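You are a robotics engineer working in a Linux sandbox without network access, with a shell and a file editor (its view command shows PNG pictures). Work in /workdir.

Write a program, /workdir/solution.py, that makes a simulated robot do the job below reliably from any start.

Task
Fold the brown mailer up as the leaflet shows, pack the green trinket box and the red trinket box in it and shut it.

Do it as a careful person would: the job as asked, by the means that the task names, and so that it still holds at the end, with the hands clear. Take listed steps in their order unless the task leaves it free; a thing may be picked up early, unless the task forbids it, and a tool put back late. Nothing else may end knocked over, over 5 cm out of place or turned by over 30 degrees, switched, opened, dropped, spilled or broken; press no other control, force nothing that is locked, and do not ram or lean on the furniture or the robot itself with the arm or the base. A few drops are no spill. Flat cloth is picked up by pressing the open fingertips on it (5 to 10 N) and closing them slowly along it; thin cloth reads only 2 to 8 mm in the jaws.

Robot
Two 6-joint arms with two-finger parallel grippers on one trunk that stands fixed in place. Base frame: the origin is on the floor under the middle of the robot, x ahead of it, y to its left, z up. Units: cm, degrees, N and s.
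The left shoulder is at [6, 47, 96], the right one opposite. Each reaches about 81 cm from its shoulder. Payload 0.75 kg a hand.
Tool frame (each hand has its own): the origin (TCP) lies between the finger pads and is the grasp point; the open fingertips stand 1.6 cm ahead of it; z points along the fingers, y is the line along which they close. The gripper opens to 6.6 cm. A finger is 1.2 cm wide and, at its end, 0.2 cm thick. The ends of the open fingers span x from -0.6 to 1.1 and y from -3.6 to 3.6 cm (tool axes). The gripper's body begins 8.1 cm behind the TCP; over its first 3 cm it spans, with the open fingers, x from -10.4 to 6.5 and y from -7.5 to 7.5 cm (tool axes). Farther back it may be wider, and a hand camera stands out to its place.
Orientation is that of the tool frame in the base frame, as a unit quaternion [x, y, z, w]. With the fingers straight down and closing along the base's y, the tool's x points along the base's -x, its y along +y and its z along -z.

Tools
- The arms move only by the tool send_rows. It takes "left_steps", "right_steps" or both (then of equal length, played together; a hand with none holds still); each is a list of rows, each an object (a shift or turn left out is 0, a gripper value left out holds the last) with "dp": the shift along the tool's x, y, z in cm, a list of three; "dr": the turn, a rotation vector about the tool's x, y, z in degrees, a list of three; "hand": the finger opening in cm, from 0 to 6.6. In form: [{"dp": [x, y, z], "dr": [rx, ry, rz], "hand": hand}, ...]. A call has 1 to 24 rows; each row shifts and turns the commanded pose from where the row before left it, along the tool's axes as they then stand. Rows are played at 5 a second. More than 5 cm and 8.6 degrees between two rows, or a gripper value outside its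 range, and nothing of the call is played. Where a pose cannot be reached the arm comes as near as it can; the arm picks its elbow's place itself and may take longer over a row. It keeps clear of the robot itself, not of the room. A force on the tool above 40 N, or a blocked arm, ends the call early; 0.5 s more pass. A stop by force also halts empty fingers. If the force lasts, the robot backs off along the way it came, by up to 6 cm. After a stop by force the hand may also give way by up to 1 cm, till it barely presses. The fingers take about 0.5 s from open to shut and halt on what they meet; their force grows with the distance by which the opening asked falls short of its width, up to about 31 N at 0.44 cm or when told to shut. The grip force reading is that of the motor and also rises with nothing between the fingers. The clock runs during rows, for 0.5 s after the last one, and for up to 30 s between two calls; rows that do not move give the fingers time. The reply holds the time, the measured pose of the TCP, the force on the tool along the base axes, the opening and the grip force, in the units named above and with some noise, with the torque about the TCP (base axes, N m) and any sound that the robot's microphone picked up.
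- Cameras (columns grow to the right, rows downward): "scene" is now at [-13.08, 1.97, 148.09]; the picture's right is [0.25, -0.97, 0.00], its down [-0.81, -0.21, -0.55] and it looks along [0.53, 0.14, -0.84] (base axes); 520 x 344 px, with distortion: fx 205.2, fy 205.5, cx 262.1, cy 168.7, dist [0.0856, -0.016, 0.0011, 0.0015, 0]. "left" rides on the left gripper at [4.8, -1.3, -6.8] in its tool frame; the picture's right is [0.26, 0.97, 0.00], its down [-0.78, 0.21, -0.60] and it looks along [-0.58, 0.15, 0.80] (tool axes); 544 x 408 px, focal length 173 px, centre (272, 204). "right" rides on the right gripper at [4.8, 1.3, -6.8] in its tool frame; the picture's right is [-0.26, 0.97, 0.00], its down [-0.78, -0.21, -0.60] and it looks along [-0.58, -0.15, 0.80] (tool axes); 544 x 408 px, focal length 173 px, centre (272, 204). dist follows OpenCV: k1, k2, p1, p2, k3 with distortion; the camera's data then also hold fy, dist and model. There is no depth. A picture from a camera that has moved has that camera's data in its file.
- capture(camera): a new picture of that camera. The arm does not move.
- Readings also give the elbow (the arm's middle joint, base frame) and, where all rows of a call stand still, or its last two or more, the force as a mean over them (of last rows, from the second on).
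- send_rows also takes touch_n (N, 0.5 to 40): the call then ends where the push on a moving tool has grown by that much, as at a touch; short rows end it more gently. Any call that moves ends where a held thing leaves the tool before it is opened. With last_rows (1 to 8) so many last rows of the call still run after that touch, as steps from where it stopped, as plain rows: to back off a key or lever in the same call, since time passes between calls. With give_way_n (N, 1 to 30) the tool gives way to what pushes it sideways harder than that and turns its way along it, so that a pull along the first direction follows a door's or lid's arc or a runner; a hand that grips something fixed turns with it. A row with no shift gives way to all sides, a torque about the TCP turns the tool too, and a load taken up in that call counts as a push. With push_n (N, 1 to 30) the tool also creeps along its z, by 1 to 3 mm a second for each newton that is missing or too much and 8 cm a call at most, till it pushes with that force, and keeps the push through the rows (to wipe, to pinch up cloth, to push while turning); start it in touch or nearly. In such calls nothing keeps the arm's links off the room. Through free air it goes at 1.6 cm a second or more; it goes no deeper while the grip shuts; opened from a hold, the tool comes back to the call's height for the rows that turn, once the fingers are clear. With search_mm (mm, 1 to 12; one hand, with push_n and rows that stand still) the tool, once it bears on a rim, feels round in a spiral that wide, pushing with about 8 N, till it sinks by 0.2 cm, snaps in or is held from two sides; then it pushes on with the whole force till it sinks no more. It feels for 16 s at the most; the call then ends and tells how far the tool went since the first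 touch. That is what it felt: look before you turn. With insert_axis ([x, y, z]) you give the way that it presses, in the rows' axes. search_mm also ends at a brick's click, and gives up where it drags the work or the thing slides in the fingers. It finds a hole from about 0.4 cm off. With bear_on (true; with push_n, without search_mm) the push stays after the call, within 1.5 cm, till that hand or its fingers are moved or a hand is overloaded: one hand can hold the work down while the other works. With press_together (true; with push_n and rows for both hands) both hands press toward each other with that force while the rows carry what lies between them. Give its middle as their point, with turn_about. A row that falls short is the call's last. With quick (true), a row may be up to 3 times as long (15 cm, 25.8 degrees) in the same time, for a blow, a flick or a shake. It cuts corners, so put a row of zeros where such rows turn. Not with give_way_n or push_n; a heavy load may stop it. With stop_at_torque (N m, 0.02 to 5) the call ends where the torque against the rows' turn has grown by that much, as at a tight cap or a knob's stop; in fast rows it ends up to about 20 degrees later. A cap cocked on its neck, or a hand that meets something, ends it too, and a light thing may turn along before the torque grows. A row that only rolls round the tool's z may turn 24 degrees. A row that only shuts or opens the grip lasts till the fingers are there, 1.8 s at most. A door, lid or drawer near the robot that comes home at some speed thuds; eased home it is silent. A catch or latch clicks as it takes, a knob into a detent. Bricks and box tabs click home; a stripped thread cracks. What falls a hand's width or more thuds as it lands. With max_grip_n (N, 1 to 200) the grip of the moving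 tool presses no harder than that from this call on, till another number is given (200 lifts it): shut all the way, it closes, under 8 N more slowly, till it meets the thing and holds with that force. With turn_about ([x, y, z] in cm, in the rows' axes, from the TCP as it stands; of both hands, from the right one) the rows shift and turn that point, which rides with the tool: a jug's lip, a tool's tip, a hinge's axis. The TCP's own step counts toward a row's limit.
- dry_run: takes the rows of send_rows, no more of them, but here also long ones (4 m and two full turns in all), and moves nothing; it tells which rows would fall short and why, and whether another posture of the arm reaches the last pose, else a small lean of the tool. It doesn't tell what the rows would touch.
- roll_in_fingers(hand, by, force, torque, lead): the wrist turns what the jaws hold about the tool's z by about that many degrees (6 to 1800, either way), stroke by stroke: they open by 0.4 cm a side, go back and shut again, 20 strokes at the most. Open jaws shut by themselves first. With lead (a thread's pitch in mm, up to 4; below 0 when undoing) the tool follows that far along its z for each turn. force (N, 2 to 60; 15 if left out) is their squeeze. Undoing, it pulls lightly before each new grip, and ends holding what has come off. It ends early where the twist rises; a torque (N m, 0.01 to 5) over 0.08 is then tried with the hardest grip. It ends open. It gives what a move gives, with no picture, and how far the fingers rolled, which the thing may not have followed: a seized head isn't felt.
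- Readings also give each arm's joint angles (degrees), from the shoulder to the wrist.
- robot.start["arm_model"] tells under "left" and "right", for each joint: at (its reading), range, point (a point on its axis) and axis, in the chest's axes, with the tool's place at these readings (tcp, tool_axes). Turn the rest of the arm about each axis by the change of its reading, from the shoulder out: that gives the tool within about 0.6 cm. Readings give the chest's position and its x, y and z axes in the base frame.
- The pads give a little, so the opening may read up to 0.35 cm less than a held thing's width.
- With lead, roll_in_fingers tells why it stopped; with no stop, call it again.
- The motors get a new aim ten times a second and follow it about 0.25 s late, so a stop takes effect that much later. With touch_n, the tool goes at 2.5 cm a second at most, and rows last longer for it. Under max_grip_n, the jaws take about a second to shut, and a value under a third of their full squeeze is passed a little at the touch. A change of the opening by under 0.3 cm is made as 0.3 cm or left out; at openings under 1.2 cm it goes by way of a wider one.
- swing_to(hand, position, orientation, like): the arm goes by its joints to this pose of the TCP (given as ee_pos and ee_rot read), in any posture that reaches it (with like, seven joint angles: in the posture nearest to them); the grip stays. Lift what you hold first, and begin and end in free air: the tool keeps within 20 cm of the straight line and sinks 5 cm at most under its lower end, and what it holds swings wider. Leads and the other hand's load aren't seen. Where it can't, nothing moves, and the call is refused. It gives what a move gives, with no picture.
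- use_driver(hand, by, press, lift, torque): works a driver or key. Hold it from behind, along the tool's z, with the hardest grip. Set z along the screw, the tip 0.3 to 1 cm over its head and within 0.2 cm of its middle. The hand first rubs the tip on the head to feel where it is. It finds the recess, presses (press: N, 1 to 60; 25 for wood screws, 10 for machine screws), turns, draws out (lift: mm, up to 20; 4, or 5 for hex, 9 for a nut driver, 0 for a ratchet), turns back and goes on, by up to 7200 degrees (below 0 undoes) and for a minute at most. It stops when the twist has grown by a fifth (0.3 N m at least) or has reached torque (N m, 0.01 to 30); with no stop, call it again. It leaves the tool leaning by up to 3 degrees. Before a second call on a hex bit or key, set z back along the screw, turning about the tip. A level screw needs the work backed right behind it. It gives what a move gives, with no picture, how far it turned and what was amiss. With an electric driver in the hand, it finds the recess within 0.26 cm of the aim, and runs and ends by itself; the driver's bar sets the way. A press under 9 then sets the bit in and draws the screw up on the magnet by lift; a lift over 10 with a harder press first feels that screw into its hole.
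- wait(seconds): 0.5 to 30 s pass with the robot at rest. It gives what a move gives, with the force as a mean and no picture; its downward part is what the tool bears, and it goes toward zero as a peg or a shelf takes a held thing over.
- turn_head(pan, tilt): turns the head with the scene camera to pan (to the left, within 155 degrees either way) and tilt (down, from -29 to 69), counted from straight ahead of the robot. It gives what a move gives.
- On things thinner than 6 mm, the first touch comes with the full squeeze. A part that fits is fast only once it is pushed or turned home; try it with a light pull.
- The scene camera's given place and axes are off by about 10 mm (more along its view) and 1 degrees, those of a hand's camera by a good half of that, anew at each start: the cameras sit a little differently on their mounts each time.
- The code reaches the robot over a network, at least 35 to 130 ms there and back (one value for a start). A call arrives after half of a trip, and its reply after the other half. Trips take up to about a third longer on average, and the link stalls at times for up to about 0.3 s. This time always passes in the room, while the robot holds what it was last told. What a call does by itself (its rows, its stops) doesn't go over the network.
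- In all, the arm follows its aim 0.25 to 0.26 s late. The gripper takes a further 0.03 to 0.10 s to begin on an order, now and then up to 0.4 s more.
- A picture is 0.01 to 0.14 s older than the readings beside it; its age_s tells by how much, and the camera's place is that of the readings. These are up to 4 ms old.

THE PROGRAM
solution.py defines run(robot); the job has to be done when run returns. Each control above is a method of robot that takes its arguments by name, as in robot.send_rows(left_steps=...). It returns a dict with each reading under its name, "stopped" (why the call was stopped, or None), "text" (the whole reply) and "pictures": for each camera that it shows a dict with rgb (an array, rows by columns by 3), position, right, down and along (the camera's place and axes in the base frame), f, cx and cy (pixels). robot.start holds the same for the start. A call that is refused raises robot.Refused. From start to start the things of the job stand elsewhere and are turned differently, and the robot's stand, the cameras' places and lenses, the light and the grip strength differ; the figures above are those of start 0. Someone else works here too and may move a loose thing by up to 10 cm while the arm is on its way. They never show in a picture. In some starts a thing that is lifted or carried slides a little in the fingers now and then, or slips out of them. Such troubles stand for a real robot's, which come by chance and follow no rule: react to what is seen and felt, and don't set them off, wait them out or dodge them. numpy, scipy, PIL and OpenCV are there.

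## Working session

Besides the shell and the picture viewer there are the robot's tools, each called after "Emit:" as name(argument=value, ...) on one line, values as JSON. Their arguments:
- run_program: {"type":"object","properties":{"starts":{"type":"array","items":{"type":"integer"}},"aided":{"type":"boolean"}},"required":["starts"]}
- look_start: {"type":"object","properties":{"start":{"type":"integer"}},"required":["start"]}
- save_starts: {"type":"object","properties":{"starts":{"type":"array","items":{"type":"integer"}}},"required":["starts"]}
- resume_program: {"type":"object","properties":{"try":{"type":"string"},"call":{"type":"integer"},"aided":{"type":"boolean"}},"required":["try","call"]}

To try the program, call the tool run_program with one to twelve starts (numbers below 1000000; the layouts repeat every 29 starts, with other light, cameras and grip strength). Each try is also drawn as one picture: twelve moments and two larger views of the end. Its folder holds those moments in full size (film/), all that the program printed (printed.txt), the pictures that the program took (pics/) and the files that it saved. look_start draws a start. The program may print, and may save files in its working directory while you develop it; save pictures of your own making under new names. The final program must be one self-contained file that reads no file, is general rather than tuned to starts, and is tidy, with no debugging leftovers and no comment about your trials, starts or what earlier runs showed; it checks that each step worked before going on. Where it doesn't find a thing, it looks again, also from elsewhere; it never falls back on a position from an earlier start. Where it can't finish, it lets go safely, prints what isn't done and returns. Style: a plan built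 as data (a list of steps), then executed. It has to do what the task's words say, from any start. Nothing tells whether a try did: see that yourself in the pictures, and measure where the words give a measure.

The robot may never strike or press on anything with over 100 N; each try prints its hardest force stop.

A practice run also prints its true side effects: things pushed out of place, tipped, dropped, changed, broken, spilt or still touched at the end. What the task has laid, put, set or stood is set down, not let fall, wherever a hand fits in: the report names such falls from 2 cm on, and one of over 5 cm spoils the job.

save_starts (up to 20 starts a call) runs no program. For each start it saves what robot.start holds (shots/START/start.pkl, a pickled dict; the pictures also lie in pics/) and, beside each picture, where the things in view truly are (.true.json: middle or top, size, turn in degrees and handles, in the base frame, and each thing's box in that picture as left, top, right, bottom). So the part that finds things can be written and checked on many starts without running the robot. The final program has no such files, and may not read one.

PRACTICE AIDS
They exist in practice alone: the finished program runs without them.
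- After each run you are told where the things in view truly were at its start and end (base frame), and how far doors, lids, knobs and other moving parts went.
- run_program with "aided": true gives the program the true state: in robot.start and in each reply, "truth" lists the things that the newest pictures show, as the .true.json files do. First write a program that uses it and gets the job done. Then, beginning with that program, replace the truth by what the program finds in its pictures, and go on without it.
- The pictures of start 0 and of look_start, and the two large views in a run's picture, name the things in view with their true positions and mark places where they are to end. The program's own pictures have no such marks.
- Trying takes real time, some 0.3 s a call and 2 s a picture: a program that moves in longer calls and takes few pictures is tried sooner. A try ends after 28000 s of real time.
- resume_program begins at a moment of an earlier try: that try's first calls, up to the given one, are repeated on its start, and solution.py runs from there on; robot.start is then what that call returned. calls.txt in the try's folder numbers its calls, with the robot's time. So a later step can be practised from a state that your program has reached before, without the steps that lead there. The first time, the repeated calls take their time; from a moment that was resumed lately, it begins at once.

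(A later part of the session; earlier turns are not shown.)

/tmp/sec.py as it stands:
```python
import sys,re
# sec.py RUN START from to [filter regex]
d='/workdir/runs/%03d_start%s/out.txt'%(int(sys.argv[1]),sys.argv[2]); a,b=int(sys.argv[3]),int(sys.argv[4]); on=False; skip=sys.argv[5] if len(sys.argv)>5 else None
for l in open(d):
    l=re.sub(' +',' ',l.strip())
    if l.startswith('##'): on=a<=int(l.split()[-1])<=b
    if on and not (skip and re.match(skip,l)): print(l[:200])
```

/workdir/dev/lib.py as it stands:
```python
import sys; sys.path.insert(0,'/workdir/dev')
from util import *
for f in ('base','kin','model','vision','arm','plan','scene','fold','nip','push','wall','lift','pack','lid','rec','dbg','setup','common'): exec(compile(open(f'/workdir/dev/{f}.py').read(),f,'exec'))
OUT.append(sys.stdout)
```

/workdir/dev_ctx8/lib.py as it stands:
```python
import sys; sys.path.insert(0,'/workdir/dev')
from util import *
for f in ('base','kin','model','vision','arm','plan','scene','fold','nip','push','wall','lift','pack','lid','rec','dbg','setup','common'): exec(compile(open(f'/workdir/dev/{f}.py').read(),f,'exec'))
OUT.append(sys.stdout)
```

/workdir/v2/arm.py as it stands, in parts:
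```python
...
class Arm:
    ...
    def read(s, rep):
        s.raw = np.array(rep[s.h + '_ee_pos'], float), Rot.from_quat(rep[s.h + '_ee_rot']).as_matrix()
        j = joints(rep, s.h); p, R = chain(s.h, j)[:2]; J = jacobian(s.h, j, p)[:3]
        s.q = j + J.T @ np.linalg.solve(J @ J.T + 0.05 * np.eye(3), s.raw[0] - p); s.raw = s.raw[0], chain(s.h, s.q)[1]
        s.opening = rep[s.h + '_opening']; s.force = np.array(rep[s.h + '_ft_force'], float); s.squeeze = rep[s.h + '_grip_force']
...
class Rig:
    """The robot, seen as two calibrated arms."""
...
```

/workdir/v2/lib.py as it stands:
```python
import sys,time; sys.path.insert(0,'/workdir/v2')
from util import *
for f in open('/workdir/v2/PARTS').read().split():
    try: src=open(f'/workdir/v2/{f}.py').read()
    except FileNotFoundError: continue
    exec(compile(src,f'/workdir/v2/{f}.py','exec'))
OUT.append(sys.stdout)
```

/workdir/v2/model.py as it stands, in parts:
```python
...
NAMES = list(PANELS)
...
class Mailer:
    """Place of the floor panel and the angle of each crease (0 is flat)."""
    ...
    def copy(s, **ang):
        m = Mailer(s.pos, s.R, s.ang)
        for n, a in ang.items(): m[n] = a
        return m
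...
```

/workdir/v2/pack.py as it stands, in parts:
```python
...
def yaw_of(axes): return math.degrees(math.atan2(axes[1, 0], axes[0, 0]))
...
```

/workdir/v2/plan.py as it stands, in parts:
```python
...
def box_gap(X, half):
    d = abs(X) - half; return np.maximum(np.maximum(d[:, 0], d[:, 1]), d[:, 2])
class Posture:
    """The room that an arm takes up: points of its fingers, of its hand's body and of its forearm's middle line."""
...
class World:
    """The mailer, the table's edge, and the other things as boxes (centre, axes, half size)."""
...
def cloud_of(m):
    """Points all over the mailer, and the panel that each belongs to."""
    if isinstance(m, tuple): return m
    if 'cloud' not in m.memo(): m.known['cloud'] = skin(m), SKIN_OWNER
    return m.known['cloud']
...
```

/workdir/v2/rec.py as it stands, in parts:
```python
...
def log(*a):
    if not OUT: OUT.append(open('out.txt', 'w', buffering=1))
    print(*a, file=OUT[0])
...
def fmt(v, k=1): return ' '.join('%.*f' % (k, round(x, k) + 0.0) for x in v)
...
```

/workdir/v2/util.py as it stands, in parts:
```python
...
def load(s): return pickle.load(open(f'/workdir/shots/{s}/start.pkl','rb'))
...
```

```bash
cd /workdir/v2; cat pack.py lid.py
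```

```text
COLOURS = 'green', 'red'
def yaw_of(axes): return math.degrees(math.atan2(axes[1, 0], axes[0, 0]))
def in_mailer(w, p): return bool((abs((p - w.m.pos) @ w.m.R)[:2] < [6.5, 4.5]).all())
def ground_under(w, p):
    """The height of what a trinket box at p stands on."""
    centre, axes, half = w.things['board']
    return TABLE_Z + (THICK if in_mailer(w, p) else 2 * half[2] * (abs((p - centre) @ axes) < half)[:2].all())
def spot_trinket(w, name, v, near, reach):
    """How well a view shows a trinket box near a place, and that box."""
    for reach in (reach, 1.5): score, near, yaw = find_trinket(v, name, np.r_[near[:2], ground_under(w, near) + 2 * TRINKET[2]], reach)
    log('    trinket', name, '%.2f' % score, against_truth(w, name, near - TRINKET[2] * UP, yaw))
    return score, (near - TRINKET[2] * UP, Rz(yaw), TRINKET)
def spot_board(w, v, near, reach):
    score, top, yaw = find_board(v, w.m, near, reach); log('    board %.2f' % score, fmt(top), yaw)
    if score > 0.68 or 'board' not in w.things: w.things['board'] = top - BOARD[2] * UP, Rz(yaw), BOARD
def look_down_on(rig, w, centre):
    a = rig.right; toward = SH[a.h] - centre; azimuth = math.degrees(math.atan2(toward[1], toward[0]))
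    views = [((turn / 40) ** 2 + ((elevation - 68) / 20) ** 2 + ((distance - 20) / 8) ** 2, azimuth + turn, elevation, distance)
             for turn, elevation, distance in itertools.product((0, -25, -50), (45, 52, 60, 68, 76), (20, 25, 30))]
    go_and_see(rig, w, a, centre, views, 2.0); v = hand_view(rig, a); keep_view(w, v)
    return v
def see_trinket(rig, w, name):
    """Find a trinket box from close by. If it isn't there, look in the mailer and, with the head's camera, all round."""
    near = w.things[name][0]
    for turn in range(5):
        v = look_down_on(rig, w, near)
        if not in_mailer(w, near): spot_board(w, v, w.things['board'][0], 6)
        score, box = spot_trinket(w, name, v, near, 14)
        if score > SURE:
            w.things[name] = box; near, last = box[0], near
            if np.linalg.norm((near - last)[:2]) < 6: break
        elif turn == 1 and w.m['F'] > 80: near = w.m.pos
        else:
            stand_by(rig, w, rig.right); near = spot_trinket(w, name, head_view(rig), near, 15 + 5 * turn)[1][0]
    else: raise Trouble('the %s trinket box is nowhere to be seen' % name)
    if in_mailer(w, near): w.packed.add(name)

SURE, GRASP_DEPTH = 1.3, 1.25
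def grasp_axes(yaw, side, forward, flip): return Rz(yaw) @ rot([0, side, 0]) @ rot([forward, 0, 0]) @ frame(-UP, y=[flip, 0, 0])
def free_slot(w):
    """Where along the mailer's floor the next trinket box is to stand."""
    if not w.packed: return -2.8
    centre, axes, half = w.things[min(w.packed)]; x = (centre - w.m.pos) @ w.m.R[:, 0]
    return -np.sign(x) * np.clip(abs(w.m.R[:, 0] @ axes) @ half + 3.3 - abs(x), 1.5, 3.8)
def pack_options(rig, w, name):
    """Take a trinket box across its short side and stand it on the mailer's floor. Jaws that come askew straighten it about half."""
    m, slot = w.m, free_slot(w); centre, axes, half = w.things[name]; walls = ('li', 'ri', 'lt', 'rt')
    def make(heading, skew, side, forward, flip):
        R, S = grasp_axes(heading + skew, side, forward, flip), grasp_axes(m.yaw + skew / 2, side / 2, forward, flip); ahead = 0.025 * forward
        p = centre + Rz(heading)[:, 1] * ahead + (half[2] - GRASP_DEPTH) * UP; to = m.at('floor', slot, 0.3 + ahead, THICK / 2 + 2 * half[2] - GRASP_DEPTH)
        return [Mark(p - R[:, 2] + 2.5 * UP, R, 6.6, m), Mark(p, R, 6.6, m, (name, 'board', 'table')), Mark(p + 4 * UP, R, 4.4, m, (name,)),
                Mark(to + 7.2 * UP - 1.5 * m.R[:, 1], S, 4.4, m), Mark(to + 4 * UP - 0.4 * m.R[:, 1], S, 4.4, m, walls), Mark(to, S, 5.1, m, ('floor', *walls, *w.packed))]
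    for a, skew, side, forward, turn, flip in itertools.product(rig.arms, (0, 12, -12, 22, -22), (0, 7, -7, 13, -13), (0, 10, 20, 28, 35), (0, 180), (1, -1)):
        heading = yaw_of(axes) + turn; effort = reach_cost(a, centre, grasp_axes(heading + skew, side, forward, flip))
        if effort < 3: yield option((skew / 20) ** 2 + (side / 11) ** 2 + (forward / 35) ** 2, a, make, heading, skew, side, forward, flip, counted=effort)
def check_trinket(rig, w, a, name):
    """See with the hand's camera that a trinket box stands where it was last seen."""
    centre, axes, _ = w.things[name]; v = hand_view(rig, a); keep_view(w, v); score, box = spot_trinket(w, name, v, centre, 1.5)
    if score < SURE - 0.2 or np.linalg.norm(box[0] - centre) > 0.7 or abs(box[1][:, 0] @ axes[:, 1]) > sind(9): raise Moved('the %s trinket box has moved' % name)
    return box[0] - centre
def draw_nearer(rig, w, name):
    """The shut fingers reach behind a trinket box that is too far off to grasp, and draw it toward the shoulder."""
    a = rig.right; centre, axes, half = w.things[name]; home = unit((SH[a.h] - centre) * [1, 1, 0]); d = axes[:, 0] * np.sign(axes[:, 0] @ home)
    def make(R):
        fingers = finger_points(0) @ R.T; tip = centre + (0.5 - half[2] - lowest(R, 0)) * UP; p = tip - d * (half[0] + (fingers[fingers[:, 2] < 1.9] @ d).max())
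        return [Mark(p - 0.9 * d + 4 * UP, R, 0, w.m), Mark(p - 0.9 * d, R, 0, w.m, (name, 'board')), Mark(p + 6.5 * d, R, 0, w.m, (name, 'board'))]
    efforts = [(lean, R, reach_cost(a, centre - 4 * d, R)) for lean, R in attitudes((20, 28, 36, 44, 52), 30, 15)]
    stroke = choose(w, [option((lean / 45) ** 2 + (R[:, 1] @ d) ** 2, a, make, R, counted=effort) for lean, R, effort in efforts if effort < 5]); describe(w, stroke)
    begin(rig, w, stroke); rig.move(a, [stroke.marks[1]], speed=1.2); rig.settle(a); trace(rig, a, 'behind', True); rig.move(a, [stroke.marks[2]], speed=0.6); trace(rig, a, 'drawn', True)
    withdraw(rig, a, -d, 4 * UP - d); w.things[name] = centre + 6.5 * d, axes, half
def set_down(rig, a, p, R):
    """Lower what the jaws hold till it stands, and open them a little."""
    rig.move(a, [(p + 0.7 * UP, R)], speed=1.0); rig.settle(a); rig.move(a, [(p, R, None, -3 * UP)], speed=0.3); trace(rig, a, 'down', True)
    a.goal, a.gripping, wider = a.q.copy(), False, min(6.6, a.opening + 0.8); rig.move(a, [(*a.pose(), wider)]); rig.grip(a, wider, max_grip_n=200)
def fetch(rig, w, stroke, name):
    a, marks = stroke.arm, stroke.marks; begin(rig, w, stroke); shift = check_trinket(rig, w, a, name); centre, axes, half = w.things.pop(name); S = marks[-1].R
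    slot = w.m.at('floor', free_slot(w), 0.3, THICK / 2 + half[2])
    try:
        rig.move(a, [(marks[1].p + shift, marks[1].R)], speed=1.0); rig.settle(a, 0.2, 2); rig.grip(a, 0, max_grip_n=20); rig.grip(a, 0); trace(rig, a, 'grip', True)
        if not 3.7 < a.opening < 5.6: raise Trouble('the jaws missed the %s trinket box' % name)
        a.gripping = True; rig.move(a, [(marks[2].p, marks[2].R)], speed=1.2); a.held = S.T @ (slot - marks[-1].p), S.T @ w.m.R, half
        travel(rig, w, a, stroke.postures[3].q); rig.settle(a); trace(rig, a, 'over', True)
        if a.opening < 3.5: raise Slipped('the %s trinket box has slipped out' % name)
        rig.move(a, [(marks[4].p, S)], speed=1.0); set_down(rig, a, marks[5].p, S); rig.move(a, [(k.p, S) for k in marks[4:2:-1]], speed=1.5)
    except Trouble:
        p, R = a.pose()
        if a.gripping and a.opening > 3.5: set_down(rig, a, np.r_[p[:2], ground_under(w, p) + 2 * half[2] - GRASP_DEPTH], R); withdraw(rig, a, 6 * UP)
        raise
    finally:
        p = a.pose()[0]; a.held = None; w.things[name] = np.r_[p[:2], ground_under(w, p) + half[2]], w.m.R, half
def pack(rig, w, stroke):
    """Pack a trinket box that can be grasped, or else draw one nearer."""
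    waiting = [name for name in COLOURS if name not in w.packed]
    for name in waiting:
        see_trinket(rig, w, name)
        if name in w.packed: return
        for stroke in strokes(w, pack_options(rig, w, name), limit=6.5 if len(waiting) == 1 or name != waiting[0] else 5.5):
            describe(w, stroke); fetch(rig, w, stroke, name); see_trinket(rig, w, name); return
    draw_nearer(rig, w, min(waiting, key=lambda name: np.linalg.norm(w.things[name][0] - SH['right'])))

def wing_options(rig, m, wing):
    shapes = [m.copy(**{wing: t}) for t in angles_to(m[wing], 172, 18)]
    turns = [(lean / 100, lambda R, shape, lean=lean: rot(lean * ramp(shape[wing], 0, 170) * np.cross(shape.axes(wing)[:, 2], UP)) @ R) for lean in (18, 32)]
    return round_options(rig, m, wing, (hand_of(wing) * 10.6, 18.9), shapes, turns, (0, 14, 28, 42))
def lid_holds(a, m, cloud, spots):
    """The jaws reach over the tuck flap, take the upright lid and press it down."""
    def make(x, R):
        p = m.at('L', x, 20.6)
        return [Mark(p - 7.5 * R[:, 2], R, 2.6, m, alone=True), Mark(p, R, 2.6, m, ('L', 'T'), alone=True), Mark(p, R, 0.3, cloud, ('L', 'T'))]
    for (cost, x), side, flip in itertools.product(spots, (0, 15, -15, 28, -28, 40, -40), (1, -1)):
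        yield option(cost + (side / 40) ** 2, a, make, x, m.axes('L') @ rot([0, 0, side]) @ frame([0, -1, 0], y=[0, 0, flip]))
def plan_wing(rig, w, wing):
    spots = [(0.08 * x, -hand_of(wing) * x) for x in (0, 2, 4)]
    return choose_pair(rig, w, wing_options(rig, w.m, wing), lambda a, stroke: lid_holds(a, w.m, joined([k.m for k in stroke.marks]), spots))
def fold_wing(rig, w, stroke, wing): push_round(rig, w, stroke, wing, lambda m: wing_options(rig, m, wing), 12)

TUCK_BEND = (0, 0), (5, 11), (8, 24), (8, 39), (8, 54), (8, 69), (8, 82), (19, 69), (31, 55), (43, 42), (30, 38), (17, 36)
def plan_tuck(rig, w):
    """The jaws take the tuck flap of the upright lid and bend it forward, then the lid a little."""
    m = w.m; shapes = [m.copy(L=max(lid, m['L']), T=max(flap, m['T'])) for lid, flap in TUCK_BEND]
    def make(x, side, flip):
        marks = []
        for i, shape in enumerate(shapes):
            R = shape.axes('T') @ rot([0, 0, side]) @ frame([0, -1, 0], y=[0, 0, flip]); p, crease = shape.at('T', x, 23.9), shape.at('T', x, 21.91)
            rest = m if i < 7 else m.copy(T=36, L=17 if i > 9 else m['L']); lid, flap = (moment(n, shape[n], rest[n]) for n in 'LT')
            _, y, z = (crease - shape.at('L', x, 10.94)) @ m.R; down = 8 * ramp(shape['L'], 60, 5); force = m.R @ [0, (flap - lid - down * y) / z, -down]
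            marks.append(Mark(p, R, 0.3, shape, ('T',), wrench(force, moment=(flap - np.cross(p - crease, force) @ m.R[:, 0]) * m.R[:, 0])))
        first, last = marks[0], marks[-1]
        return [Mark(first.p - 5 * first.R[:, 2], first.R, 2.6, m), Mark(first.p, first.R, 2.6, m, ('T',)), *marks, Mark(last.p - 5 * last.R[:, 2], last.R, 2.6, last.m)]
    return choose(w, [option(0.1 * abs(x) + (side / 50) ** 2, a, make, x, side, flip)
                      for a, x, side, flip in itertools.product(rig.arms, (0, 3, -3), (0, 10, -10, 20, -20, 35, -35, 50, -50, 60, -60), (1, -1))])
def fold_tuck(rig, w, stroke):
    a = stroke.arm; begin(rig, w, stroke); take(rig, a, stroke.marks[1]); trace(rig, a, 'grip', True)
    follow(rig, a, gripping(stroke.marks[2:-1]), 0); release(rig, a, 2.6, 5.5)

TUCK_SPOT, LID_SPOT = 25.1, 13.2
TUCK_IN = (0, 0, 2), (47, 72, 4), (50, 85, 5), (53, 97, 6), (57, 107, 7), (62, 111, 7), (67, 111, 7), (72, 109, 8)
def steering_force(m, shape, anchor=0.0):
    """The force of a fingertip on the tuck flap that holds it and the lid in that shape, while another presses on the lid."""
    return bending_force(m, shape, 'LT', shape.at('T', 0, TUCK_SPOT), np.array([(LID_SPOT - 10.94) * anchor, 0]), 0.05)
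def closing_shapes(m):
    """The lid comes down under a force that is straight down; then the flap is turned in, with the anchor's force for each shape."""
    lowering = [m]
    for lid in np.linspace(m['L'], max(45, m['L'] + 3), 6)[1:]:
        tries = [m.copy(L=lid, T=t) for t in np.arange(m['T'], max(100, m['T'] + 1), 2)]
        lowering.append(min(tries, key=lambda shape: abs(steering_force(m, shape) @ (m.R[:, 1] + 0.08 * UP))))
    half = lowering[-1]
    return lowering, [(m.copy(L=max(lid, half['L']), T=max(flap, half['T'])), force) for lid, flap, force in TUCK_IN]
def plan_lid(rig, w):
    """One fingertip on the tuck flap steers both it and the lid; the other hand bears on the lid near its crease, against that push."""
    m = w.m; lowering, tucking = closing_shapes(m)
    def steer(side, spin, first, last):
        marks = []
        for shape, anchor in [(shape, 0) for shape in lowering] + tucking[1:]:
            R = m.R @ rot([first + (last - first) * ramp(shape['L'] + shape['T'], 80, 170), 0, 0]) @ rot([0, side, 0]) @ frame(-UP, y=[1, 0, 0]) @ Rz(spin)
            touch = ('T', 'F') if shape['L'] > 65 else ('T',); alone = len(marks) < len(lowering) - 1
            marks.append(Mark(bearing(shape, 'T', 0, TUCK_SPOT, R), R, 0, shape, touch, steering_force(m, shape, anchor), alone))
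        start, R = marks[0].p + UP, marks[0].R
        return [Mark(start - 3 * R[:, 2], R, 0, m, alone=True), Mark(start, R, 0, m, alone=True)] + marks
    def anchor(x, R):
        marks = [Mark(bearing(shape, 'L', x, LID_SPOT, R), R, 0, shape, ('L', 'B'), force * shape.axes('L') @ [0, 0.2 * ramp(shape['T'], 60, 85), 1]) for shape, force in tucking]
        start = marks[0].p - 0.8 * unit(marks[0].load)
        return [Mark(start - 2.5 * R[:, 2], R, 0, marks[0].m), Mark(start, R, 0, marks[0].m)] + marks
    def anchors(a, stroke):
        for x, (lean, R) in itertools.product((0, 2, -2), attitudes((0, 14, 28, 42), 45)):
            effort = reach_cost(a, lowering[-1].at('L', x, LID_SPOT), m.R @ R)
            if effort < 3 and R[1, 2] < 0.15: yield option(0.15 * abs(x) + (lean / 45) ** 2, a, anchor, x, m.R @ R, counted=effort)
    return choose_pair(rig, w, [option((side / 45) ** 2 + (45 - last) / 30 + first / 30, a, steer, side, spin, first, last) for a, side, spin, (first, last)
                                in itertools.product(rig.arms, (0, 15, -15, 28, -28, 40, -40), range(0, 360, 45), ((0, 45), (0, 35), (10, 45)))], anchors)
def shut_lid(rig, w, stroke):
    m, a, marks, hold = w.m, stroke.arm, stroke.marks, stroke.hold; b, half = hold.arm, len(marks) - len(TUCK_IN)
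    begin(rig, w, stroke); rig.move(a, [marks[1]], speed=1.5); rig.settle(a); extra = follow(rig, a, marks[2:half + 1], 1.5); w.m = marks[half].m
    approach(rig, w, hold); rig.move(b, [hold.marks[1]], speed=1.5); rig.settle(b); rig.move(b, [hold.marks[2]], speed=0.4); trace(rig, b, 'anchor', True)
    follow(rig, a, marks[half + 1:], 3, extra, b, hold.marks[3:]); p, R = a.pose(); a.goal = a.q.copy(); clear = p - 1.5 * m.R[:, 1] + 0.5 * UP
    rig.play({a: rig.rows(a, [(clear, R), (clear - 4 * R[:, 2], R)], 1.0), b: [(b.goal, None, -9 * UP)]}); trace(rig, a, 'away', True)
    R = hold.marks[0].R; level = bearing(m.copy(L=90, T=90), 'L', 0, LID_SPOT, R)[2]
    rig.move(b, [(np.r_[b.pose()[0][:2], level], R, None, -20 * UP)], speed=0.2); trace(rig, b, 'press', True); withdraw(rig, b, 4 * UP)
def plan_press(rig, w):
    m, shut = w.m, w.m.copy(L=91, T=89)
    def make(R):
        return [Mark(bearing(m, 'L', 0, 19, R) + 3 * UP, R, 0, m), Mark(bearing(shut, 'L', 0, 19, R), R, 0, shut, ('L', 'T'))]
    efforts = [(lean, a, R, reach_cost(a, m.at('L', 0, 19), R)) for a in rig.arms for lean, R in attitudes((0, 14), 90)]
    return choose(w, [option(lean / 20, a, make, R, counted=effort) for lean, a, R, effort in efforts if effort < 3])
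def press_lid(rig, w, stroke):
    """The shut fingers press the lid down near its front edge."""
    hold_down(rig, w, stroke, 10); trace(rig, stroke.arm, 'pressed', True); let_go(rig, stroke); w.pressed['L'] += 1
```

```bash
cd /workdir; python3 /tmp/sec.py 54 0 638 686 'close' | cut -c1-150; echo ....; python3 /tmp/sec.py 54 10 785 869 | cut -c1-150 | head -40
```

```text
## lift the left side flap off the table 638
here 1.6
plan left cost 0.4 gap 1.00 z[0.1 0.0 -1.0] x[0.0 -1.0 0.0] hold [7.9 -2.0 5.7] z[0.0 0.2 -1.0]
hold r646 [8.1 -2.1 5.7] e[0 0 0] F[-1 0 24] o0.0 g22 rt=88
glance | fit 0.2 -0.1 -0.2 [249, 35, 169]
plan left cost 0.0 gap 1.00 z[0.1 0.0 -1.0] x[0.0 -1.0 0.0]
land l653 [-17.0 0.2 0.3] e[1 2 2] F[0 1 6] o6.0 g0
pry l661 [-16.5 -0.1 3.4] e[1 -1 2] F[-8 0 0] o4.5 g4 li=15 lo=2 lt=15 |37.5 2.5 -84
pry l662 [-11.3 -0.6 9.0] e[5 -6 -1] F[-4 -3 0] o0.1 g0 li=0 lo=0 lt=11
=> B=87 F=88 lbe=89 lfe=89 lt=11 rbe=90 rfe=90 ri=92 ro=89 rt=87 |37.5 2.6 -84 | fit 0.1 -0.1 0.1 [239, 192, 183]
## lift the left side flap off the table 669
plan left cost 0.4 gap 1.00 z[0.1 0.0 -1.0] x[0.0 -1.0 0.0] hold [7.9 -2.0 5.7] z[0.0 0.2 -1.0]
hold r676 [7.8 -1.9 5.7] e[0 0 0] F[0 0 25] o0.0 g24 rt=89
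glance | fit 0.0 0.0 -0.2 [245, 37, 156]
NOROOM there is no room for the hand
=> B=87 F=88 lbe=89 lfe=89 lt=11 rbe=90 rfe=90 ri=91 ro=89 rt=88 |37.5 2.6 -84 | fit 0.1 0.0 0.1 [234, 186, 178]
## lift the left side flap off the table 686
here 1.6
plan left cost 0.4 gap 1.00 z[0.1 0.0 -1.0] x[0.0 -1.0 0.0] hold [7.9 -2.0 5.7] z[0.0 0.2 -1.0]
hold r692 [7.9 -2.0 5.7] e[0 0 0] F[1 1 24] o0.0 g24
glance | fit 0.0 0.0 -0.1 [236, 37, 157]
NOROOM there is no room for the hand
=> B=87 F=88 lbe=89 lfe=89 lt=11 rbe=90 rfe=90 ri=91 ro=89 rt=88 |37.5 2.7 -84 | fit 0.0 -0.1 0.0 [243, 200, 188]
....
## pack the first trinket box 785
board 0.98 61.1 3.9 74.6 51
trinket green 1.69 err [0.1 -0.3 0.0] -1 in mailer [-1.8 26.3 1.6] -41 tilt 0
board 1.34 60.9 3.6 74.6 51
trinket red 1.86 err [-0.1 -0.4 0.0] -1 in mailer [3.9 21.5 1.6] -41 tilt 0
plan left cost 5.9 gap -0.07 z[0.4 0.4 -0.8] x[-0.3 -0.7 -0.6]
trinket red 1.84 err [-0.2 0.1 0.0] -1 in mailer [3.9 21.5 1.6] -41 tilt 0
STOP stopped in row 1 (left hand): the arm was blocked (forearm on something outside) []
TROUBLE stopped in row 1 (left hand): the arm was blocked (forearm on something outside); the commanded pose is now the measured one
=> B=90 F=89 lbe=90 lfe=90 li=90 lo=90 lt=89 rbe=90 rfe=90 ri=89 ro=90 rt=90 |37.4 4.1 -86 | fit -0.1 0.0 0.2 [223, 201, 252]
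## pack the first trinket box 809
board 0.94 61.1 3.9 74.6 51
trinket green 1.69 err [0.2 -0.4 0.0] -1 in mailer [-1.6 26.3 1.6] -41 tilt 0
plan left cost 5.5 gap -0.09 z[0.3 0.5 -0.8] x[-0.6 -0.6 -0.6]
trinket green 1.62 err [0.3 -0.1 0.0] 1 in mailer [-1.6 26.3 1.6] -41 tilt 0
grip l822 [-0.8 27.3 1.9] e[1 1 2] F[2 2 1] o4.3 g20 L=1
over l828 [-2.8 -0.3 8.6] e[0 0 1] F[-2 -1 0] o4.3 g20
down l833 [-2.7 1.2 1.5] e[1 0 2] F[-2 -2 7] o4.3 g20
trinket green 1.08 err [-0.4 -0.3 0.0] -4 in mailer [-2.8 -0.1 1.3] 0 tilt 0
trinket green 1.01 err [-10.6 -5.9 -0.3] 33 in mailer [-2.8 -0.1 1.3] 0 tilt 0
board 0.05 55.1 -2.1 74.6 81
trinket green 1.32 err [-0.1 0.2 0.0] 2 in mailer [-2.8 -0.1 1.3] 0 tilt 0
trinket green 1.06 err [-0.6 -0.5 0.0] 2 in mailer [-2.8 -0.1 1.3] 0 tilt 0
trinket green 1.01 err [-13.1 -3.0 -0.3] 49 in mailer [-2.8 -0.1 1.3] 0 tilt 0
board 0.24 57.1 2.6 74.6 165
trinket green 1.22 err [0.0 0.2 0.0] 2 in mailer [-2.8 -0.1 1.3] 0 tilt 0
trinket green 1.02 err [-13.8 -2.4 -0.3] 37 in mailer [-2.8 -0.1 1.3] 0 tilt 0
board 0.24 57.1 2.6 74.6 165
trinket green 1.27 err [0.1 0.2 0.0] -4 in mailer [-2.8 -0.1 1.3] 0 tilt 0
trinket green 1.03 err [-13.9 -2.3 -0.3] 39 in mailer [-2.8 -0.1 1.3] 0 tilt 0
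TROUBLE the green trinket box is nowhere to be seen
mis [44, 24, 33] 3
=> B=90 F=89 lbe=90 lfe=90 li=90 lo=90 lt=89 rbe=90 rfe=90 ri=89 ro=90 rt=90 |37.3 4.3 -86 | fit 0.0 -0.1 -1.0 [235, 194, 256]
## pack the first trinket box 862
trinket green 1.84 err [0.2 0.0 0.0] -1 in mailer [-2.6 0.0 1.3] 0 tilt 0
=> B=90 F=89 lbe=90 lfe=90 li=90 lo=90 lt=89 rbe=90 rfe=90 ri=89 ro=90 rt=90 |37.3 4.3 -86 | fit 0.0 0.0 0.0 [220, 183, 255]
## pack the second trinket box 869
board 1.47 60.9 3.6 74.6 51
trinket red 1.87 err [0.1 -0.1 0.0] 4 in mailer [4.3 21.6 1.6] -41 tilt 0
plan left cost 6.1 gap -0.02 z[0.5 0.3 -0.8] x[-0.4 -0.7 -0.6]
```

```bash
cd /workdir; python3 /tmp/sec.py 54 10 908 1020 | cut -c1-150 | grep -vE '^f x.*[0-9]$^'  | awk 'NR<8 || NR>10' | cut -c1-140
```

```text
## fold the left lid wing 908
plan left cost 2.1 gap 0.36 z[0.2 0.1 -1.0] x[0.0 1.0 0.1] hold [2.0 5.5 14.9] z[-0.5 0.0 -0.9]
hold r919 [2.0 5.6 15.0] e[0 1 0] F[-2 2 11] o0.2 g20 |37.0 4.0 -86
glance | fit 0.2 0.0 1.0 [114, 94, 216]
plan left cost 1.3 gap 0.36 z[0.2 0.1 -1.0] x[0.0 1.0 0.1]
f x[0 0 0] l927 [-10.3 7.0 13.6] e[3 2 3] F[4 3 -1] o0.0 g15
f x[-1 -1 0] l928 [-10.3 5.6 13.5] e[5 -1 2] F[5 7 -1] o0.0 g14 lw=15 |36.9 3.9 -85
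f x[-4 -2 -2] l932 [-7.7 2.0 13.4] e[2 -1 1] F[2 4 1] o0.0 g15 lw=84
f x[-4 -2 -2] l933 [-6.9 2.1 13.3] e[0 1 0] F[1 3 0] o0.0 g15 lw=99 |36.9 3.9 -84 t1
f x[-4 -2 -2] l934 [-6.0 2.5 13.4] e[-1 3 1] F[-2 0 2] o0.0 g15 lw=120
f x[-4 -3 -2] l935 [-5.6 2.9 12.7] e[-6 2 -6] F[-6 -4 1] o0.0 g15 lw=132 |37.0 3.9 -85 t1
f x[-3 -3 0] l936 [-5.0 3.7 12.9] e[-6 3 -4] F[-6 -4 0] o0.0 g15 lw=154 |37.1 4.0 -86
f x[-2 -3 1] l937 [-4.3 4.6 13.2] e[-4 2 -1] F[-5 -5 0] o0.0 g15 lw=172 |37.2 4.1 -87
=> B=90 F=90 lbe=90 lfe=90 li=90 lw=90 lo=90 lt=89 rbe=90 rfe=90 ri=89 ro=90 rt=90 |37.2 4.1 -87 | fit 0.1 -0.1 0.5 [237, 188, 204]
## fold the right lid wing 947
plan right cost 2.0 gap 0.47 z[-0.2 -0.1 -1.0] x[0.0 1.0 -0.1] hold [-2.0 5.5 14.9] z[0.5 0.0 -0.9]
hold l959 [-2.1 5.6 14.9] e[0 1 0] F[-1 -1 11] o0.2 g20
glance | fit 0.0 -0.1 0.3 [27, 145, 211]
plan right cost 1.2 gap 0.47 z[-0.2 -0.1 -1.0] x[0.0 1.0 -0.1]
f x[0 0 0] r970 [10.4 6.5 13.4] e[-2 0 0] F[-7 6 -1] o0.0 g15
f x[1 0 0] r971 [10.3 4.9 13.4] e[-4 -5 0] F[-5 7 -2] o0.0 g15 rw=15 |37.0 4.4 -89
f x[1 0 0] r972 [10.0 4.1 13.4] e[-5 -2 1] F[-7 10 -1] o0.0 g15 rw=30
f x[2 0 0] r973 [9.7 3.3 13.5] e[-2 0 1] F[-5 8 0] o0.0 g15 rw=42
f x[3 0 0] r974 [9.0 2.7 13.5] e[1 2 2] F[-5 8 0] o0.0 g15 rw=57
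f x[2 0 -1] r975 [7.9 2.3 13.5] e[1 1 2] F[-2 6 0] o0.0 g15 rw=76
f x[2 0 -1] r976 [7.1 2.2 13.5] e[3 1 2] F[-1 5 0] o0.0 g15 rw=92 |37.0 4.4 -89 t1
f x[1 0 -2] r977 [6.3 2.5 13.4] e[3 2 0] F[-1 3 -1] o0.0 g16 rw=114
f x[0 0 -3] r978 [5.5 3.0 13.3] e[4 2 0] F[-3 3 -1] o0.0 g15 rw=138 |37.0 4.4 -89
f x[-2 1 -3] r979 [4.9 3.5 13.0] e[5 0 -3] F[6 -6 1] o0.0 g15 rw=156
f x[-4 2 -3] r980 [4.4 4.3 13.0] e[5 -1 -3] F[5 -7 0] o0.0 g15 rw=172 |37.2 4.1 -87
=> B=90 F=90 lbe=90 lfe=90 li=90 lw=90 lo=90 lt=89 rbe=90 rfe=90 ri=89 rw=93 ro=90 rt=90 |37.2 4.0 -87 | fit 0.0 0.1 0.0 [204, 234, 203]
## fold the tuck flap 990
plan left cost 0.7 gap 0.47 z[0.2 0.0 -1.0] x[-1.0 0.0 -0.2]
grip l999 [-0.2 5.4 18.3] e[-2 -1 0] F[1 0 -1] o0.2 g20
f x[0 0 0] l1000 [-0.2 5.5 18.3] e[-2 1 0] F[-2 -2 0] o0.2 g20
f x[0 0 0] l1001 [-0.2 4.3 18.2] e[-2 4 0] F[4 2 6] o0.2 g20 L=5 T=10
f x[0 0 0] l1002 [-0.1 3.3 17.9] e[-1 4 0] F[3 0 5] o0.2 g20 L=8 T=22 |37.5 3.9 -86
f x[0 0 0] l1003 [-0.3 3.2 17.5] e[-3 7 0] F[0 -1 6] o0.2 g20 T=38 |37.9 4.1 -85
f x[0 0 0] l1004 [-0.4 3.2 17.0] e[-4 10 -2] F[1 -1 4] o0.2 g19 L=12 T=49 |38.9 4.3 -84
f x[0 0 0] l1005 [-0.4 2.9 16.5] e[-4 9 -2] F[2 -1 3] o0.2 g20 T=65
f x[0 0 0] l1006 [-0.5 2.7 16.0] e[-5 7 -2] F[-2 -1 5] o0.2 g20 T=77
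f x[0 0 0] l1007 [-0.5 1.0 15.7] e[-5 11 0] F[4 2 0] o0.2 g20 L=20 T=67 |39.0 4.4 -84 t1
f x[0 0 0] l1008 [-0.3 -1.1 15.1] e[-3 10 3] F[5 2 1] o0.2 g20 L=29 T=55 |38.9 4.4 -84 t3
f x[0 0 0] l1009 [-0.2 -3.2 13.7] e[-2 8 2] F[-1 0 2] o0.2 g20 L=41 T=42 |38.8 4.3 -85 t4
f x[0 0 0] l1010 [-0.3 -0.7 15.7] e[-3 12 1] F[3 1 -1] o0.2 g20 L=28 T=40 |38.7 4.2 -84 t1
f x[0 0 0] l1011 [-0.5 1.5 16.8] e[-5 9 -2] F[0 -1 1] o0.2 g20 L=19 T=36 |38.4 4.5 -84
=> B=91 F=90 lbe=90 lfe=90 li=90 lw=90 lo=90 lt=89 L=14 rbe=90 rfe=90 ri=89 rw=93 ro=90 rt=90 T=34 |38.3 4.5 -84 | fit 0.1 -0.1 -0.3 [289, 3
## tuck the lid in 1020
plan right cost 2.3 gap 0.39 z[-0.3 0.2 -1.0] x[0.0 -1.0 -0.2] hold [-2.0 3.5 6.2] z[0.1 -0.2 -1.0]
f x[0 0 0] r1030 [0.0 0.8 18.4] e[0 1 -1] F[-6 5 1] o0.0 g16
f x[1 -1 1] r1031 [0.0 -0.8 17.8] e[0 1 0] F[-8 6 1] o0.0 g16 L=22
f x[1 -1 1] r1032 [0.1 -2.1 16.7] e[1 1 0] F[-8 5 1] o0.0 g16 L=28 T=36
f x[1 -1 1] r1033 [0.1 -3.4 15.8] e[1 1 1] F[-7 5 1] o0.0 g16 L=34 T=40
f x[1 -1 0] r1034 [0.1 -4.6 14.5] e[1 0 0] F[-7 4 0] o0.0 g16 L=40 T=43 |38.2 4.5 -84 t1
f x[0 -1 0] r1035 [0.0 -5.6 13.4] e[0 -1 0] F[-6 5 1] o0.0 g16 L=45 T=44
anchor l1044 [-1.6 4.0 7.2] e[4 -3 -1] F[5 4 -2] o0.0 g16 |37.9 4.4 -84 t1
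f x[0 0 0] r1045 [0.7 -4.7 11.5] e[7 7 0] F[-4 0 2] o0.0 g16 L=50 T=64 |38.9 4.5 -79
f x[-2 -1 -1] r1046 [0.5 -4.9 10.4] e[5 5 1] F[0 -3 4] o0.0 g16 L=56 |39.1 4.6 -79
f x[-3 0 -1] r1047 [0.4 -4.8 9.3] e[4 5 0] F[1 -3 4] o0.0 g16 L=62 |39.6 4.8 -78
f x[-3 -1 -1] r1048 [0.6 -4.2 8.4] e[6 8 1] F[0 -1 3] o0.0 g16 L=70 T=52 |40.2 4.9 -76
f x[-3 -1 -1] r1049 [0.8 -3.8 7.6] e[8 13 3] F[-1 0 2] o0.0 g16 L=76 T=45 |40.8 5.0 -74
f x[-2 -1 -1] r1050 [0.8 -3.8 6.9] e[8 14 6] F[0 0 4] o0.0 g15 L=79 |41.0 5.1 -75
f x[-2 -1 -2] r1051 [0.9 -3.9 5.9] e[9 15 5] F[1 -1 3] o0.0 g16 L=83 T=42
away r1052 [2.0 -8.2 9.2] e[2 0 1] F[-4 1 -3] o0.0 g16 T=37 |41.1 5.2 -74
press l1053 [-1.8 3.2 5.8] e[0 1 1] F[0 2 22] o0.0 g15 L=87 T=27
mis [5, 0, 7] 2
=> B=91 F=90 lbe=90 lfe=90 li=90 lw=90 lo=90 lt=89 L=51 rbe=90 rfe=90 ri=89 rw=92 ro=90 rt=90 T=28 |40.7 5.1 -74 | fit -0.1 0.0 0.8 [243, 29
```

```bash
cd /workdir/v2; cat sight.py; grep -n -A22 'def find_trinket' scene.py; cat /tmp/feas.py | head -20 | cut -c1-200
```

```text
PLATFORM = np.array([[18.6, -70, 83.3], [18.6, 70, 83.3], [8, 70, 83.3], [8, -70, 83.3]])
def hull_mask(v, parts):
    """The pixels that these bodies cover, each given by some of its points."""
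    mask = np.zeros(v.rgb.shape[:2], np.uint8)
    for X in parts:
        X = X[(X - v.eye) @ v.axes[:, 2] > 2]
        if len(X) > 2: cv2.fillConvexPoly(mask, cv2.convexHull(np.clip(v.project(X), -3000, 3000).astype(np.int32)), 1)
    return mask
def arm_parts(a):
    posture = Posture(a, a.q, a.opening); side = (posture.fingers - posture.p) @ posture.R[:, 1] > 0; ball = 4 * np.vstack([np.eye(3), -np.eye(3)])
    boxes = [posture.p + (b[:3] + b[3:] * np.array(list(itertools.product((-1, 1), repeat=3)))) @ posture.R.T for b in BODY]
    return [posture.fingers[side], posture.fingers[~side], *boxes, (posture.forearm[:, None] + ball).reshape(-1, 3)]
def platform_parts():
    return [np.array([[x, y + dy, 83.3] for x in (4, 18.6) for dy in (0, 6)]) for y in range(-42, 60, 6)]
def hand_view(rig, a):
    v = View(rig.picture(a.h), *a.camera()); v.info = np.diag(1 / np.repeat([0.12, 0.25], 3) ** 2); v.arm, v.q = a, a.q.copy()
    v.hidden = finger_mask(a, v, a.opening) | hull_mask(v, arm_parts(rig.other(a)) + platform_parts()); v.classify()
    return v
def head_view(rig):
    """A picture of the head's camera, placed as the last fit has found it or else as the robot gives it."""
    pic = rig.picture('scene'); v = View(pic, *(rig.head or (pic['position'], np.column_stack([pic['right'], pic['down'], pic['along']])))); v.arm = None
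    v.info = np.diag(1 / np.repeat([0.15, 0.1] if rig.head else [1.5, 1.5], 3) ** 2)
    v.hidden = hull_mask(v, [part for a in rig.arms for part in arm_parts(a)] + platform_parts()); v.classify()
    return v

def aimed(a, target, toward, distance, spin):
    """The pose at which the hand's camera sees the target clear of the fingers. toward: from the camera to the target."""
    R = frame(toward, x=-UP) @ Rz(spin) @ rot([0, 8, 0]); return target - toward * distance - R @ (a.cam_p - TIP), R
def go_and_see(rig, w, a, target, views, need=3.0):
    """Take the hand to the best of these views of the target that is clear. views: (cost, azimuth, elevation, distance)."""
    other, found = standing(rig.other(a)), []
    for (cost, azimuth, elevation, distance), spin in itertools.product(views, (0, 25, -25)):
        q = a.solve(*aimed(a, target, -Rz(azimuth) @ [cosd(elevation), 0, sind(elevation)], distance, spin))
        if allowed(q): found.append((cost + (spin / 40) ** 2 + strain(q), len(found), q))
    for q in itertools.islice((q for _, _, q in sorted(found) if w.room(Posture(a, q, 6.6), other=other) > need), 2):
        with contextlib.suppress(NoWay):
            travel(rig, w, a, q, 6.6); rig.settle(a, 0.6, 1); return
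    stand_by(rig, w, a)
def with_both(rig, w, near, go):
    """Move both arms by go(arm), first the one nearer to a point. One that is held up draws back and goes last."""
    waiting = sorted(rig.arms, key=lambda a: np.linalg.norm(a.pose()[0] - near))
    for turn in range(6):
        if not waiting: return
        a = waiting.pop(0)
        try: go(a)
        except Trouble as trouble:
            log('  HELD UP', trouble); waiting.append(a)
            with contextlib.suppress(Trouble):
                if turn or not isinstance(trouble, NoWay): withdraw(rig, a, -4 * a.pose()[1][:, 2])
def views_of_mailer(m, a, wide):
    return [(((turn - wide) / 35) ** 2 + ((elevation - 54) / 14) ** 2 + ((distance - 28) / 8) ** 2, m.yaw - 90 + SIGN[a.h] * turn, elevation, distance)
            for turn, elevation, distance in itertools.product((25, 40, 55, 70, 85, 100), (46, 54, 62, 70), (28, 33, 38))]
def all_views(rig, w):
    """What the three cameras see, without the trinket boxes that are packed."""
    views = [hand_view(rig, a) for a in rig.arms] + [head_view(rig)]
    for v in views: blank_out(w, v)
    return views
def look(rig, w, doubt):
    """Look at the mailer from both sides and from the head, and fit it. doubt: {crease: (angle before, angle expected)}."""
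    X, owner = cloud_of(w.m); loose = LINEAGE[:, [IDX[name] for name in doubt]].any(1)[owner]; target = (X[loose if loose.any() else slice(None)].mean(0) + w.m.pos) / 2
    for wide in (65, 35, 90):
        with_both(rig, w, target, lambda a: go_and_see(rig, w, a, target, views_of_mailer(w.m, a, wide)))
        views = all_views(rig, w)
        if watched(rig, w, views, doubt, 'look', lambda: track(w, views, doubt)):
            rig.head = views[-1].eye, views[-1].axes; return
        target = w.m.pos
    raise Lost('the mailer does not look as it should')
def glance(rig, w):
    """Fit the mailer to what the cameras see from where they are."""
    views = all_views(rig, w)
    def work():
        w.m = levelled(fit(w.m, views, play_of(w.m), (10, 7, 5, 3, 3))[0])
    watched(rig, w, views, {}, 'glance', work)
def check_still(rig, w):
    """See with the head's camera that the mailer lies where it was last seen."""
    views = [head_view(rig)]; here = find_mailer(views, w.m, 1, (-2, 0, 2))[0]; score, m = find_mailer(views, w.m, 12, range(-32, 33, 8))
    watched(rig, w, views, {}, 'still', lambda: None)
    if score > here + 0.1:
        log('  MOVED %.2f %.2f' % (here, score), fmt(m.pos - w.m.pos)); w.m = m; raise Moved('the mailer has moved')

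def find_things(w, v):
    """The trinket boxes and their board, the leaflet and the table's edge, from the head's picture."""
    near = np.r_[w.m.pos[:2] + [20, -12], TABLE_Z + 2 * (BOARD[2] + TRINKET[2])]
    for name, reach in (('red', 34), ('green', 14)):
        score, near, yaw = find_trinket(v, name, near, reach); w.things[name] = near - TRINKET[2] * UP, Rz(yaw), TRINKET; log(name, '%.2f' % score, fmt(near), yaw)
    w.things.pop('board', None); spot_board(w, v, w.things['red'][0], 14); w.edge = find_table_edge(v, w.m.pos); leaflet = find_leaflet(v, w.m.pos)
    if leaflet: w.things['leaflet'] = leaflet
def find_blank(rig, w):
    for pan, tilt in ((12, 52), (-15, 48), (40, 48)):
        rig.take(rig.robot.turn_head(pan=pan, tilt=tilt)); rig.head = None; v = head_view(rig)
        score, m = find_mailer([v], Mailer([40, 10, TABLE_Z + THICK / 2], np.eye(3)), 24, range(-180, 180, 4)); log('blank %.2f' % score, fmt(m.pos), m.yaw)
        if score > 1.0:
            w.m = m; find_things(w, v); return
    raise Trouble('the mailer is nowhere to be seen')
CALIBRATION_VIEWS = (10, 0, 0, 22), (35, -20, 60, 17), (20, 20, 110, 20), (40, 5, 10, 15), (25, 22, -60, 18), (15, -22, -110, 19)
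def calibration_views(rig, w, a):
    """Pictures of the flat blank with the hand leaning and spun in several ways."""
    shots, s = [], SIGN[a.h]; stand_by(rig, w, rig.other(a), 4)
    for k, (lean, swing, spin, height) in enumerate(CALIBRATION_VIEWS):
        for higher, more in itertools.product((0, 4), range(0, 45, 5)):
            R = stance(a.h, w.m.pos, lean + more, s * swing, s * spin); camera = R @ a.cam_R; toward = unit(unit(camera[:, 2] - 0.45 * camera[:, 1]) - UP)
            p = w.m.at('floor', 0, 3) + toward * (height + higher) / toward[2] - R @ (a.cam_p - TIP); q = a.solve(np.maximum(p, [30, -99, TABLE_Z + 9]), R)
            if allowed(q, -5) and w.room(Posture(a, q, 6.6), other=standing(rig.other(a))) > 3.5:
                travel(rig, w, a, q, (6.6, 4.0)[k % 2], 4); rig.settle(a, 0.3, 1); shots.append((a.opening, hand_view(rig, a))); break
    find_mount(a, shots)
    for opening, v in shots: v.hidden = finger_mask(a, v, opening); v.classify()
    return [v for _, v in shots]
def survey(rig, w):
    """Find the things, and learn from the flat blank where the hands and the cameras truly are."""
    for a in rig.arms[::-1]:
        q = a.q.copy(); inward_by = max(0, 15 - q[0]); q[[0, 5]] += inward_by; q[1] -= 1.5; rig.swing(a, q); stand_by(rig, w, a, 4)
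    for _ in range(3):
        find_blank(rig, w); views = [v for a in rig.arms for v in calibration_views(rig, w, a)]; stand_by(rig, w, rig.right, 4); v = head_view(rig)
        score, again = find_mailer([v], w.m, 12, range(-40, 41, 2))
        if np.linalg.norm(again.pos - w.m.pos) > 1.2 or abs(again.yaw - w.m.yaw) > 3: log('blank moved', fmt(again.pos), again.yaw); continue
        w.m, good = calibrate(rig, w.m, views); log('good', good)
        if min(good) >= 4:
            fit(w.m, [v], {}, (9, 6, 4, 3, 2), (1e-3, 1e-3), (1e-3, 1e-3), False); rig.head = v.eye, v.axes; log('head', fmt(v.eye - v.eye0), int(v.support)); find_things(w, v)
            for name in COLOURS[::-1]:
                with contextlib.suppress(Trouble): see_trinket(rig, w, name)
            return
    raise Trouble('the cameras and the arms do not agree')
37:def find_trinket(v, colour, near, reach):
38-    """A trinket box by its coloured lid with the white ribbon: (score, middle of its top, yaw)."""
39-    red, yellow = v.hue[..., 0], v.hue[..., 1]
40-    lid = ramp(red, 0.38, 0.56) * ramp(yellow, 0.42, 0.3) if colour == 'red' else ramp(red, -0.12, -0.25) * (0.4 + 0.6 * ramp(yellow, 0.09, 0.15))
41-    images = [lid * ramp(v.lum, 8, 14) * (1 - v.hidden), np.log(v.img.min(-1) + 8), v.kind[..., 0]]; found = 0, near, 0; x, y = TRINKET[:2]
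42-    for cell, reach, turns in ((0.3, reach, range(0, 180, 9)), (0.1, 1.0, range(-8, 9, 2))):
43-        _, centre, first = found
44-        def rate(yaw, shadow, mean):
45-            top, low = rectangle(centre, yaw, x, y), rectangle(centre, yaw, x, y, z=-1.1); stripe = lambda y0, width: shadow([rectangle(centre, yaw, x - 0.3, width, y0)])
46-            inside = shadow([top] + [np.array([top[k - 1], top[k], low[k], low[k - 1]]) for k in range(4)]); ribbon = stripe(0, 0.15)
47-            ridge = mean(1, ribbon) - np.maximum(mean(1, stripe(1.1, 0.2)), mean(1, stripe(-1.1, 0.2)))
48-            return mean(0, inside * (1 - stripe(0, 0.6))) - 0.8 * mean(0, around(inside, round(0.6 / cell))) + np.tanh(ridge / 0.4) * (1 - mean(2, ribbon) * (colour != 'red'))
49-        found = search([(v, images)], centre, reach, 7, cell, [first + t for t in turns], rate)
50-    return found
51-def find_board(v, m, near, reach):
52-    """The pale board that the trinket boxes stand on: (score, middle of its top, yaw)."""
53-    mailer = draw([v.project(P) for P in corners(m)], v.lum.shape); evidence = (v.kind[..., 0] - v.kind[..., 2]) * (1 - mailer - around(mailer, 2)); centre = np.r_[near[:2], TABLE_Z + 0.6]
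54-    def rate(yaw, shadow, mean):
55-        inside = shadow([rectangle(centre, yaw, *BOARD[:2])]); return mean(0, around(1 - inside, 3)) - mean(0, around(inside, 3))
56-    return search([(v, [evidence])], centre, reach, 12, 0.4 if reach > 8 else 0.25, range(0, 180, 4 if reach > 8 else 3), rate)
57-def find_table_edge(v, near):
58-    """The table's edge on the robot's side: a point on it and the level normal that leads onto the table."""
59-    green, X = from_above(v, v.kind[..., 2] * ramp(v.lum, 20, 30), near, 0, 62); solid = cv2.morphologyEx((green > 0.5).astype(np.uint8), cv2.MORPH_OPEN, np.ones((3, 3), np.uint8))
exec(open('/workdir/v2/lib.py').read())
class Robot: start = load(4)
rig=Rig(Robot); w0=World(None)
def nominal():
    m=Mailer([0,0,74.14],np.eye(3)); out=[]
    for st in PLAN: out.append(m); m=m.copy(**st.result)
    return out
NOM=nominal(); KEEP=[i for i,s in enumerate(PLAN) if s.plan is not plan_seat]
def cost(i,x,y,yaw,w=w0):
    st=PLAN[i]
    try: return st.plan(rig,w.having(NOM[i].placed(x,y,yaw)),*st.subject).cost
    except NoRoom: return np.inf
if __name__=='__main__':
    for i in KEEP:
        out=[]
        for p in ([(39,13,-76),(39,19,-80),(37,13,-55)] if i<5 else [(37,3.5,-86),(38,9,-80),(35,12,-70)]):
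            t=time.time(); c=cost(i,*p); out.append('%.1f (%.1fs)'%(c,time.time()-t))
        print(PLAN[i].what,*out)
```

```bash
cd /workdir
cat > /tmp/a.py <<'E'
exec(open('/workdir/v2/lib.py').read())
def load_state(run,start,call):
    S=pickle.load(open('/workdir/runs/%03d_start%s/states.pkl'%(run,start),'rb')); arms,head,d,last=pickle.loads(S[call])
    class Robot: start=load(4)
    rig=Rig(Robot); w=World(None); w.__dict__.update(d); w.m=Mailer(*d['m']); WORLD[:]=[w]
    for a,x in zip(rig.arms,arms): a.__dict__.update(x); a.q=a.goal.copy()
    return rig,w
E
cat > /tmp/b.py <<'E'
exec(open('/tmp/a.py').read())
rig,w=load_state(54,10,809)
L=pickle.load(open('/workdir/runs/054_start10/log.pkl','rb'))
print({k:(fmt(v[0]),round(yaw_of(v[1])),fmt(v[2])) for k,v in w.things.items()})
for i in range(795,806):
    rep,qs=L[i]
    if 'left_ee_pos' not in rep: continue
    P=Posture(rig.left,qs['left'][0],6.6); X,own=cloud_of(w.m); D=cdist(P.forearm,X); j,k=np.unravel_index(D.argmin(),D.shape)
    print(i,fmt(P.p),'%.1f'%D.min(),j,NAMES[own[k]],fmt(P.forearm[j]),'leaflet %.1f'%box_gap((P.forearm-w.things['leaflet'][0])@w.things['leaflet'][1],w.things['leaflet'][2]).min() if 'leaflet' in w.things else '',(rep.get('stopped') or '')[:30])
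E
python3 /tmp/b.py
```

```text
{'platform': ('0.0 0.0 74.0', 0, '18.8 70.0 9.3'), 'green': ('63.3 6.9 75.7', 52, '2.2 3.2 1.2'), 'leaflet': ('73.2 41.2 83.9', -63, '23.0 16.0 8.0'), 'board': ('60.9 3.6 74.3', 51, '7.0 6.0 0.3'), 'red': ('60.0 0.0 75.8', -86, '2.2 3.2 1.2')}
795 58.9 0.3 79.3 4.9 10 T 45.4 10.9 98.2 leaflet 30.4 
798 60.1 0.0 78.8 4.6 9 T 44.2 12.7 97.8 leaflet 29.4 
799 60.2 -0.1 78.9 4.6 9 T 44.3 12.7 97.8 leaflet 29.3 
800 60.0 0.0 78.8 4.6 9 T 44.2 12.7 97.9 leaflet 29.4 stopped in row 1 (left hand): 
801 60.0 -0.3 79.0 4.5 9 T 44.0 12.6 97.9 leaflet 29.6 
802 55.9 2.7 80.1 4.6 12 T 45.8 10.1 97.6 leaflet 32.2 
803 34.5 13.9 90.9 22.7 12 T 30.8 22.2 110.5 leaflet 45.5 
804 34.7 13.5 92.7 23.7 12 T 31.0 22.0 112.1 leaflet 46.3 
805 34.8 13.5 92.8 23.8 12 T 31.0 22.1 112.2 leaflet 46.3 
```

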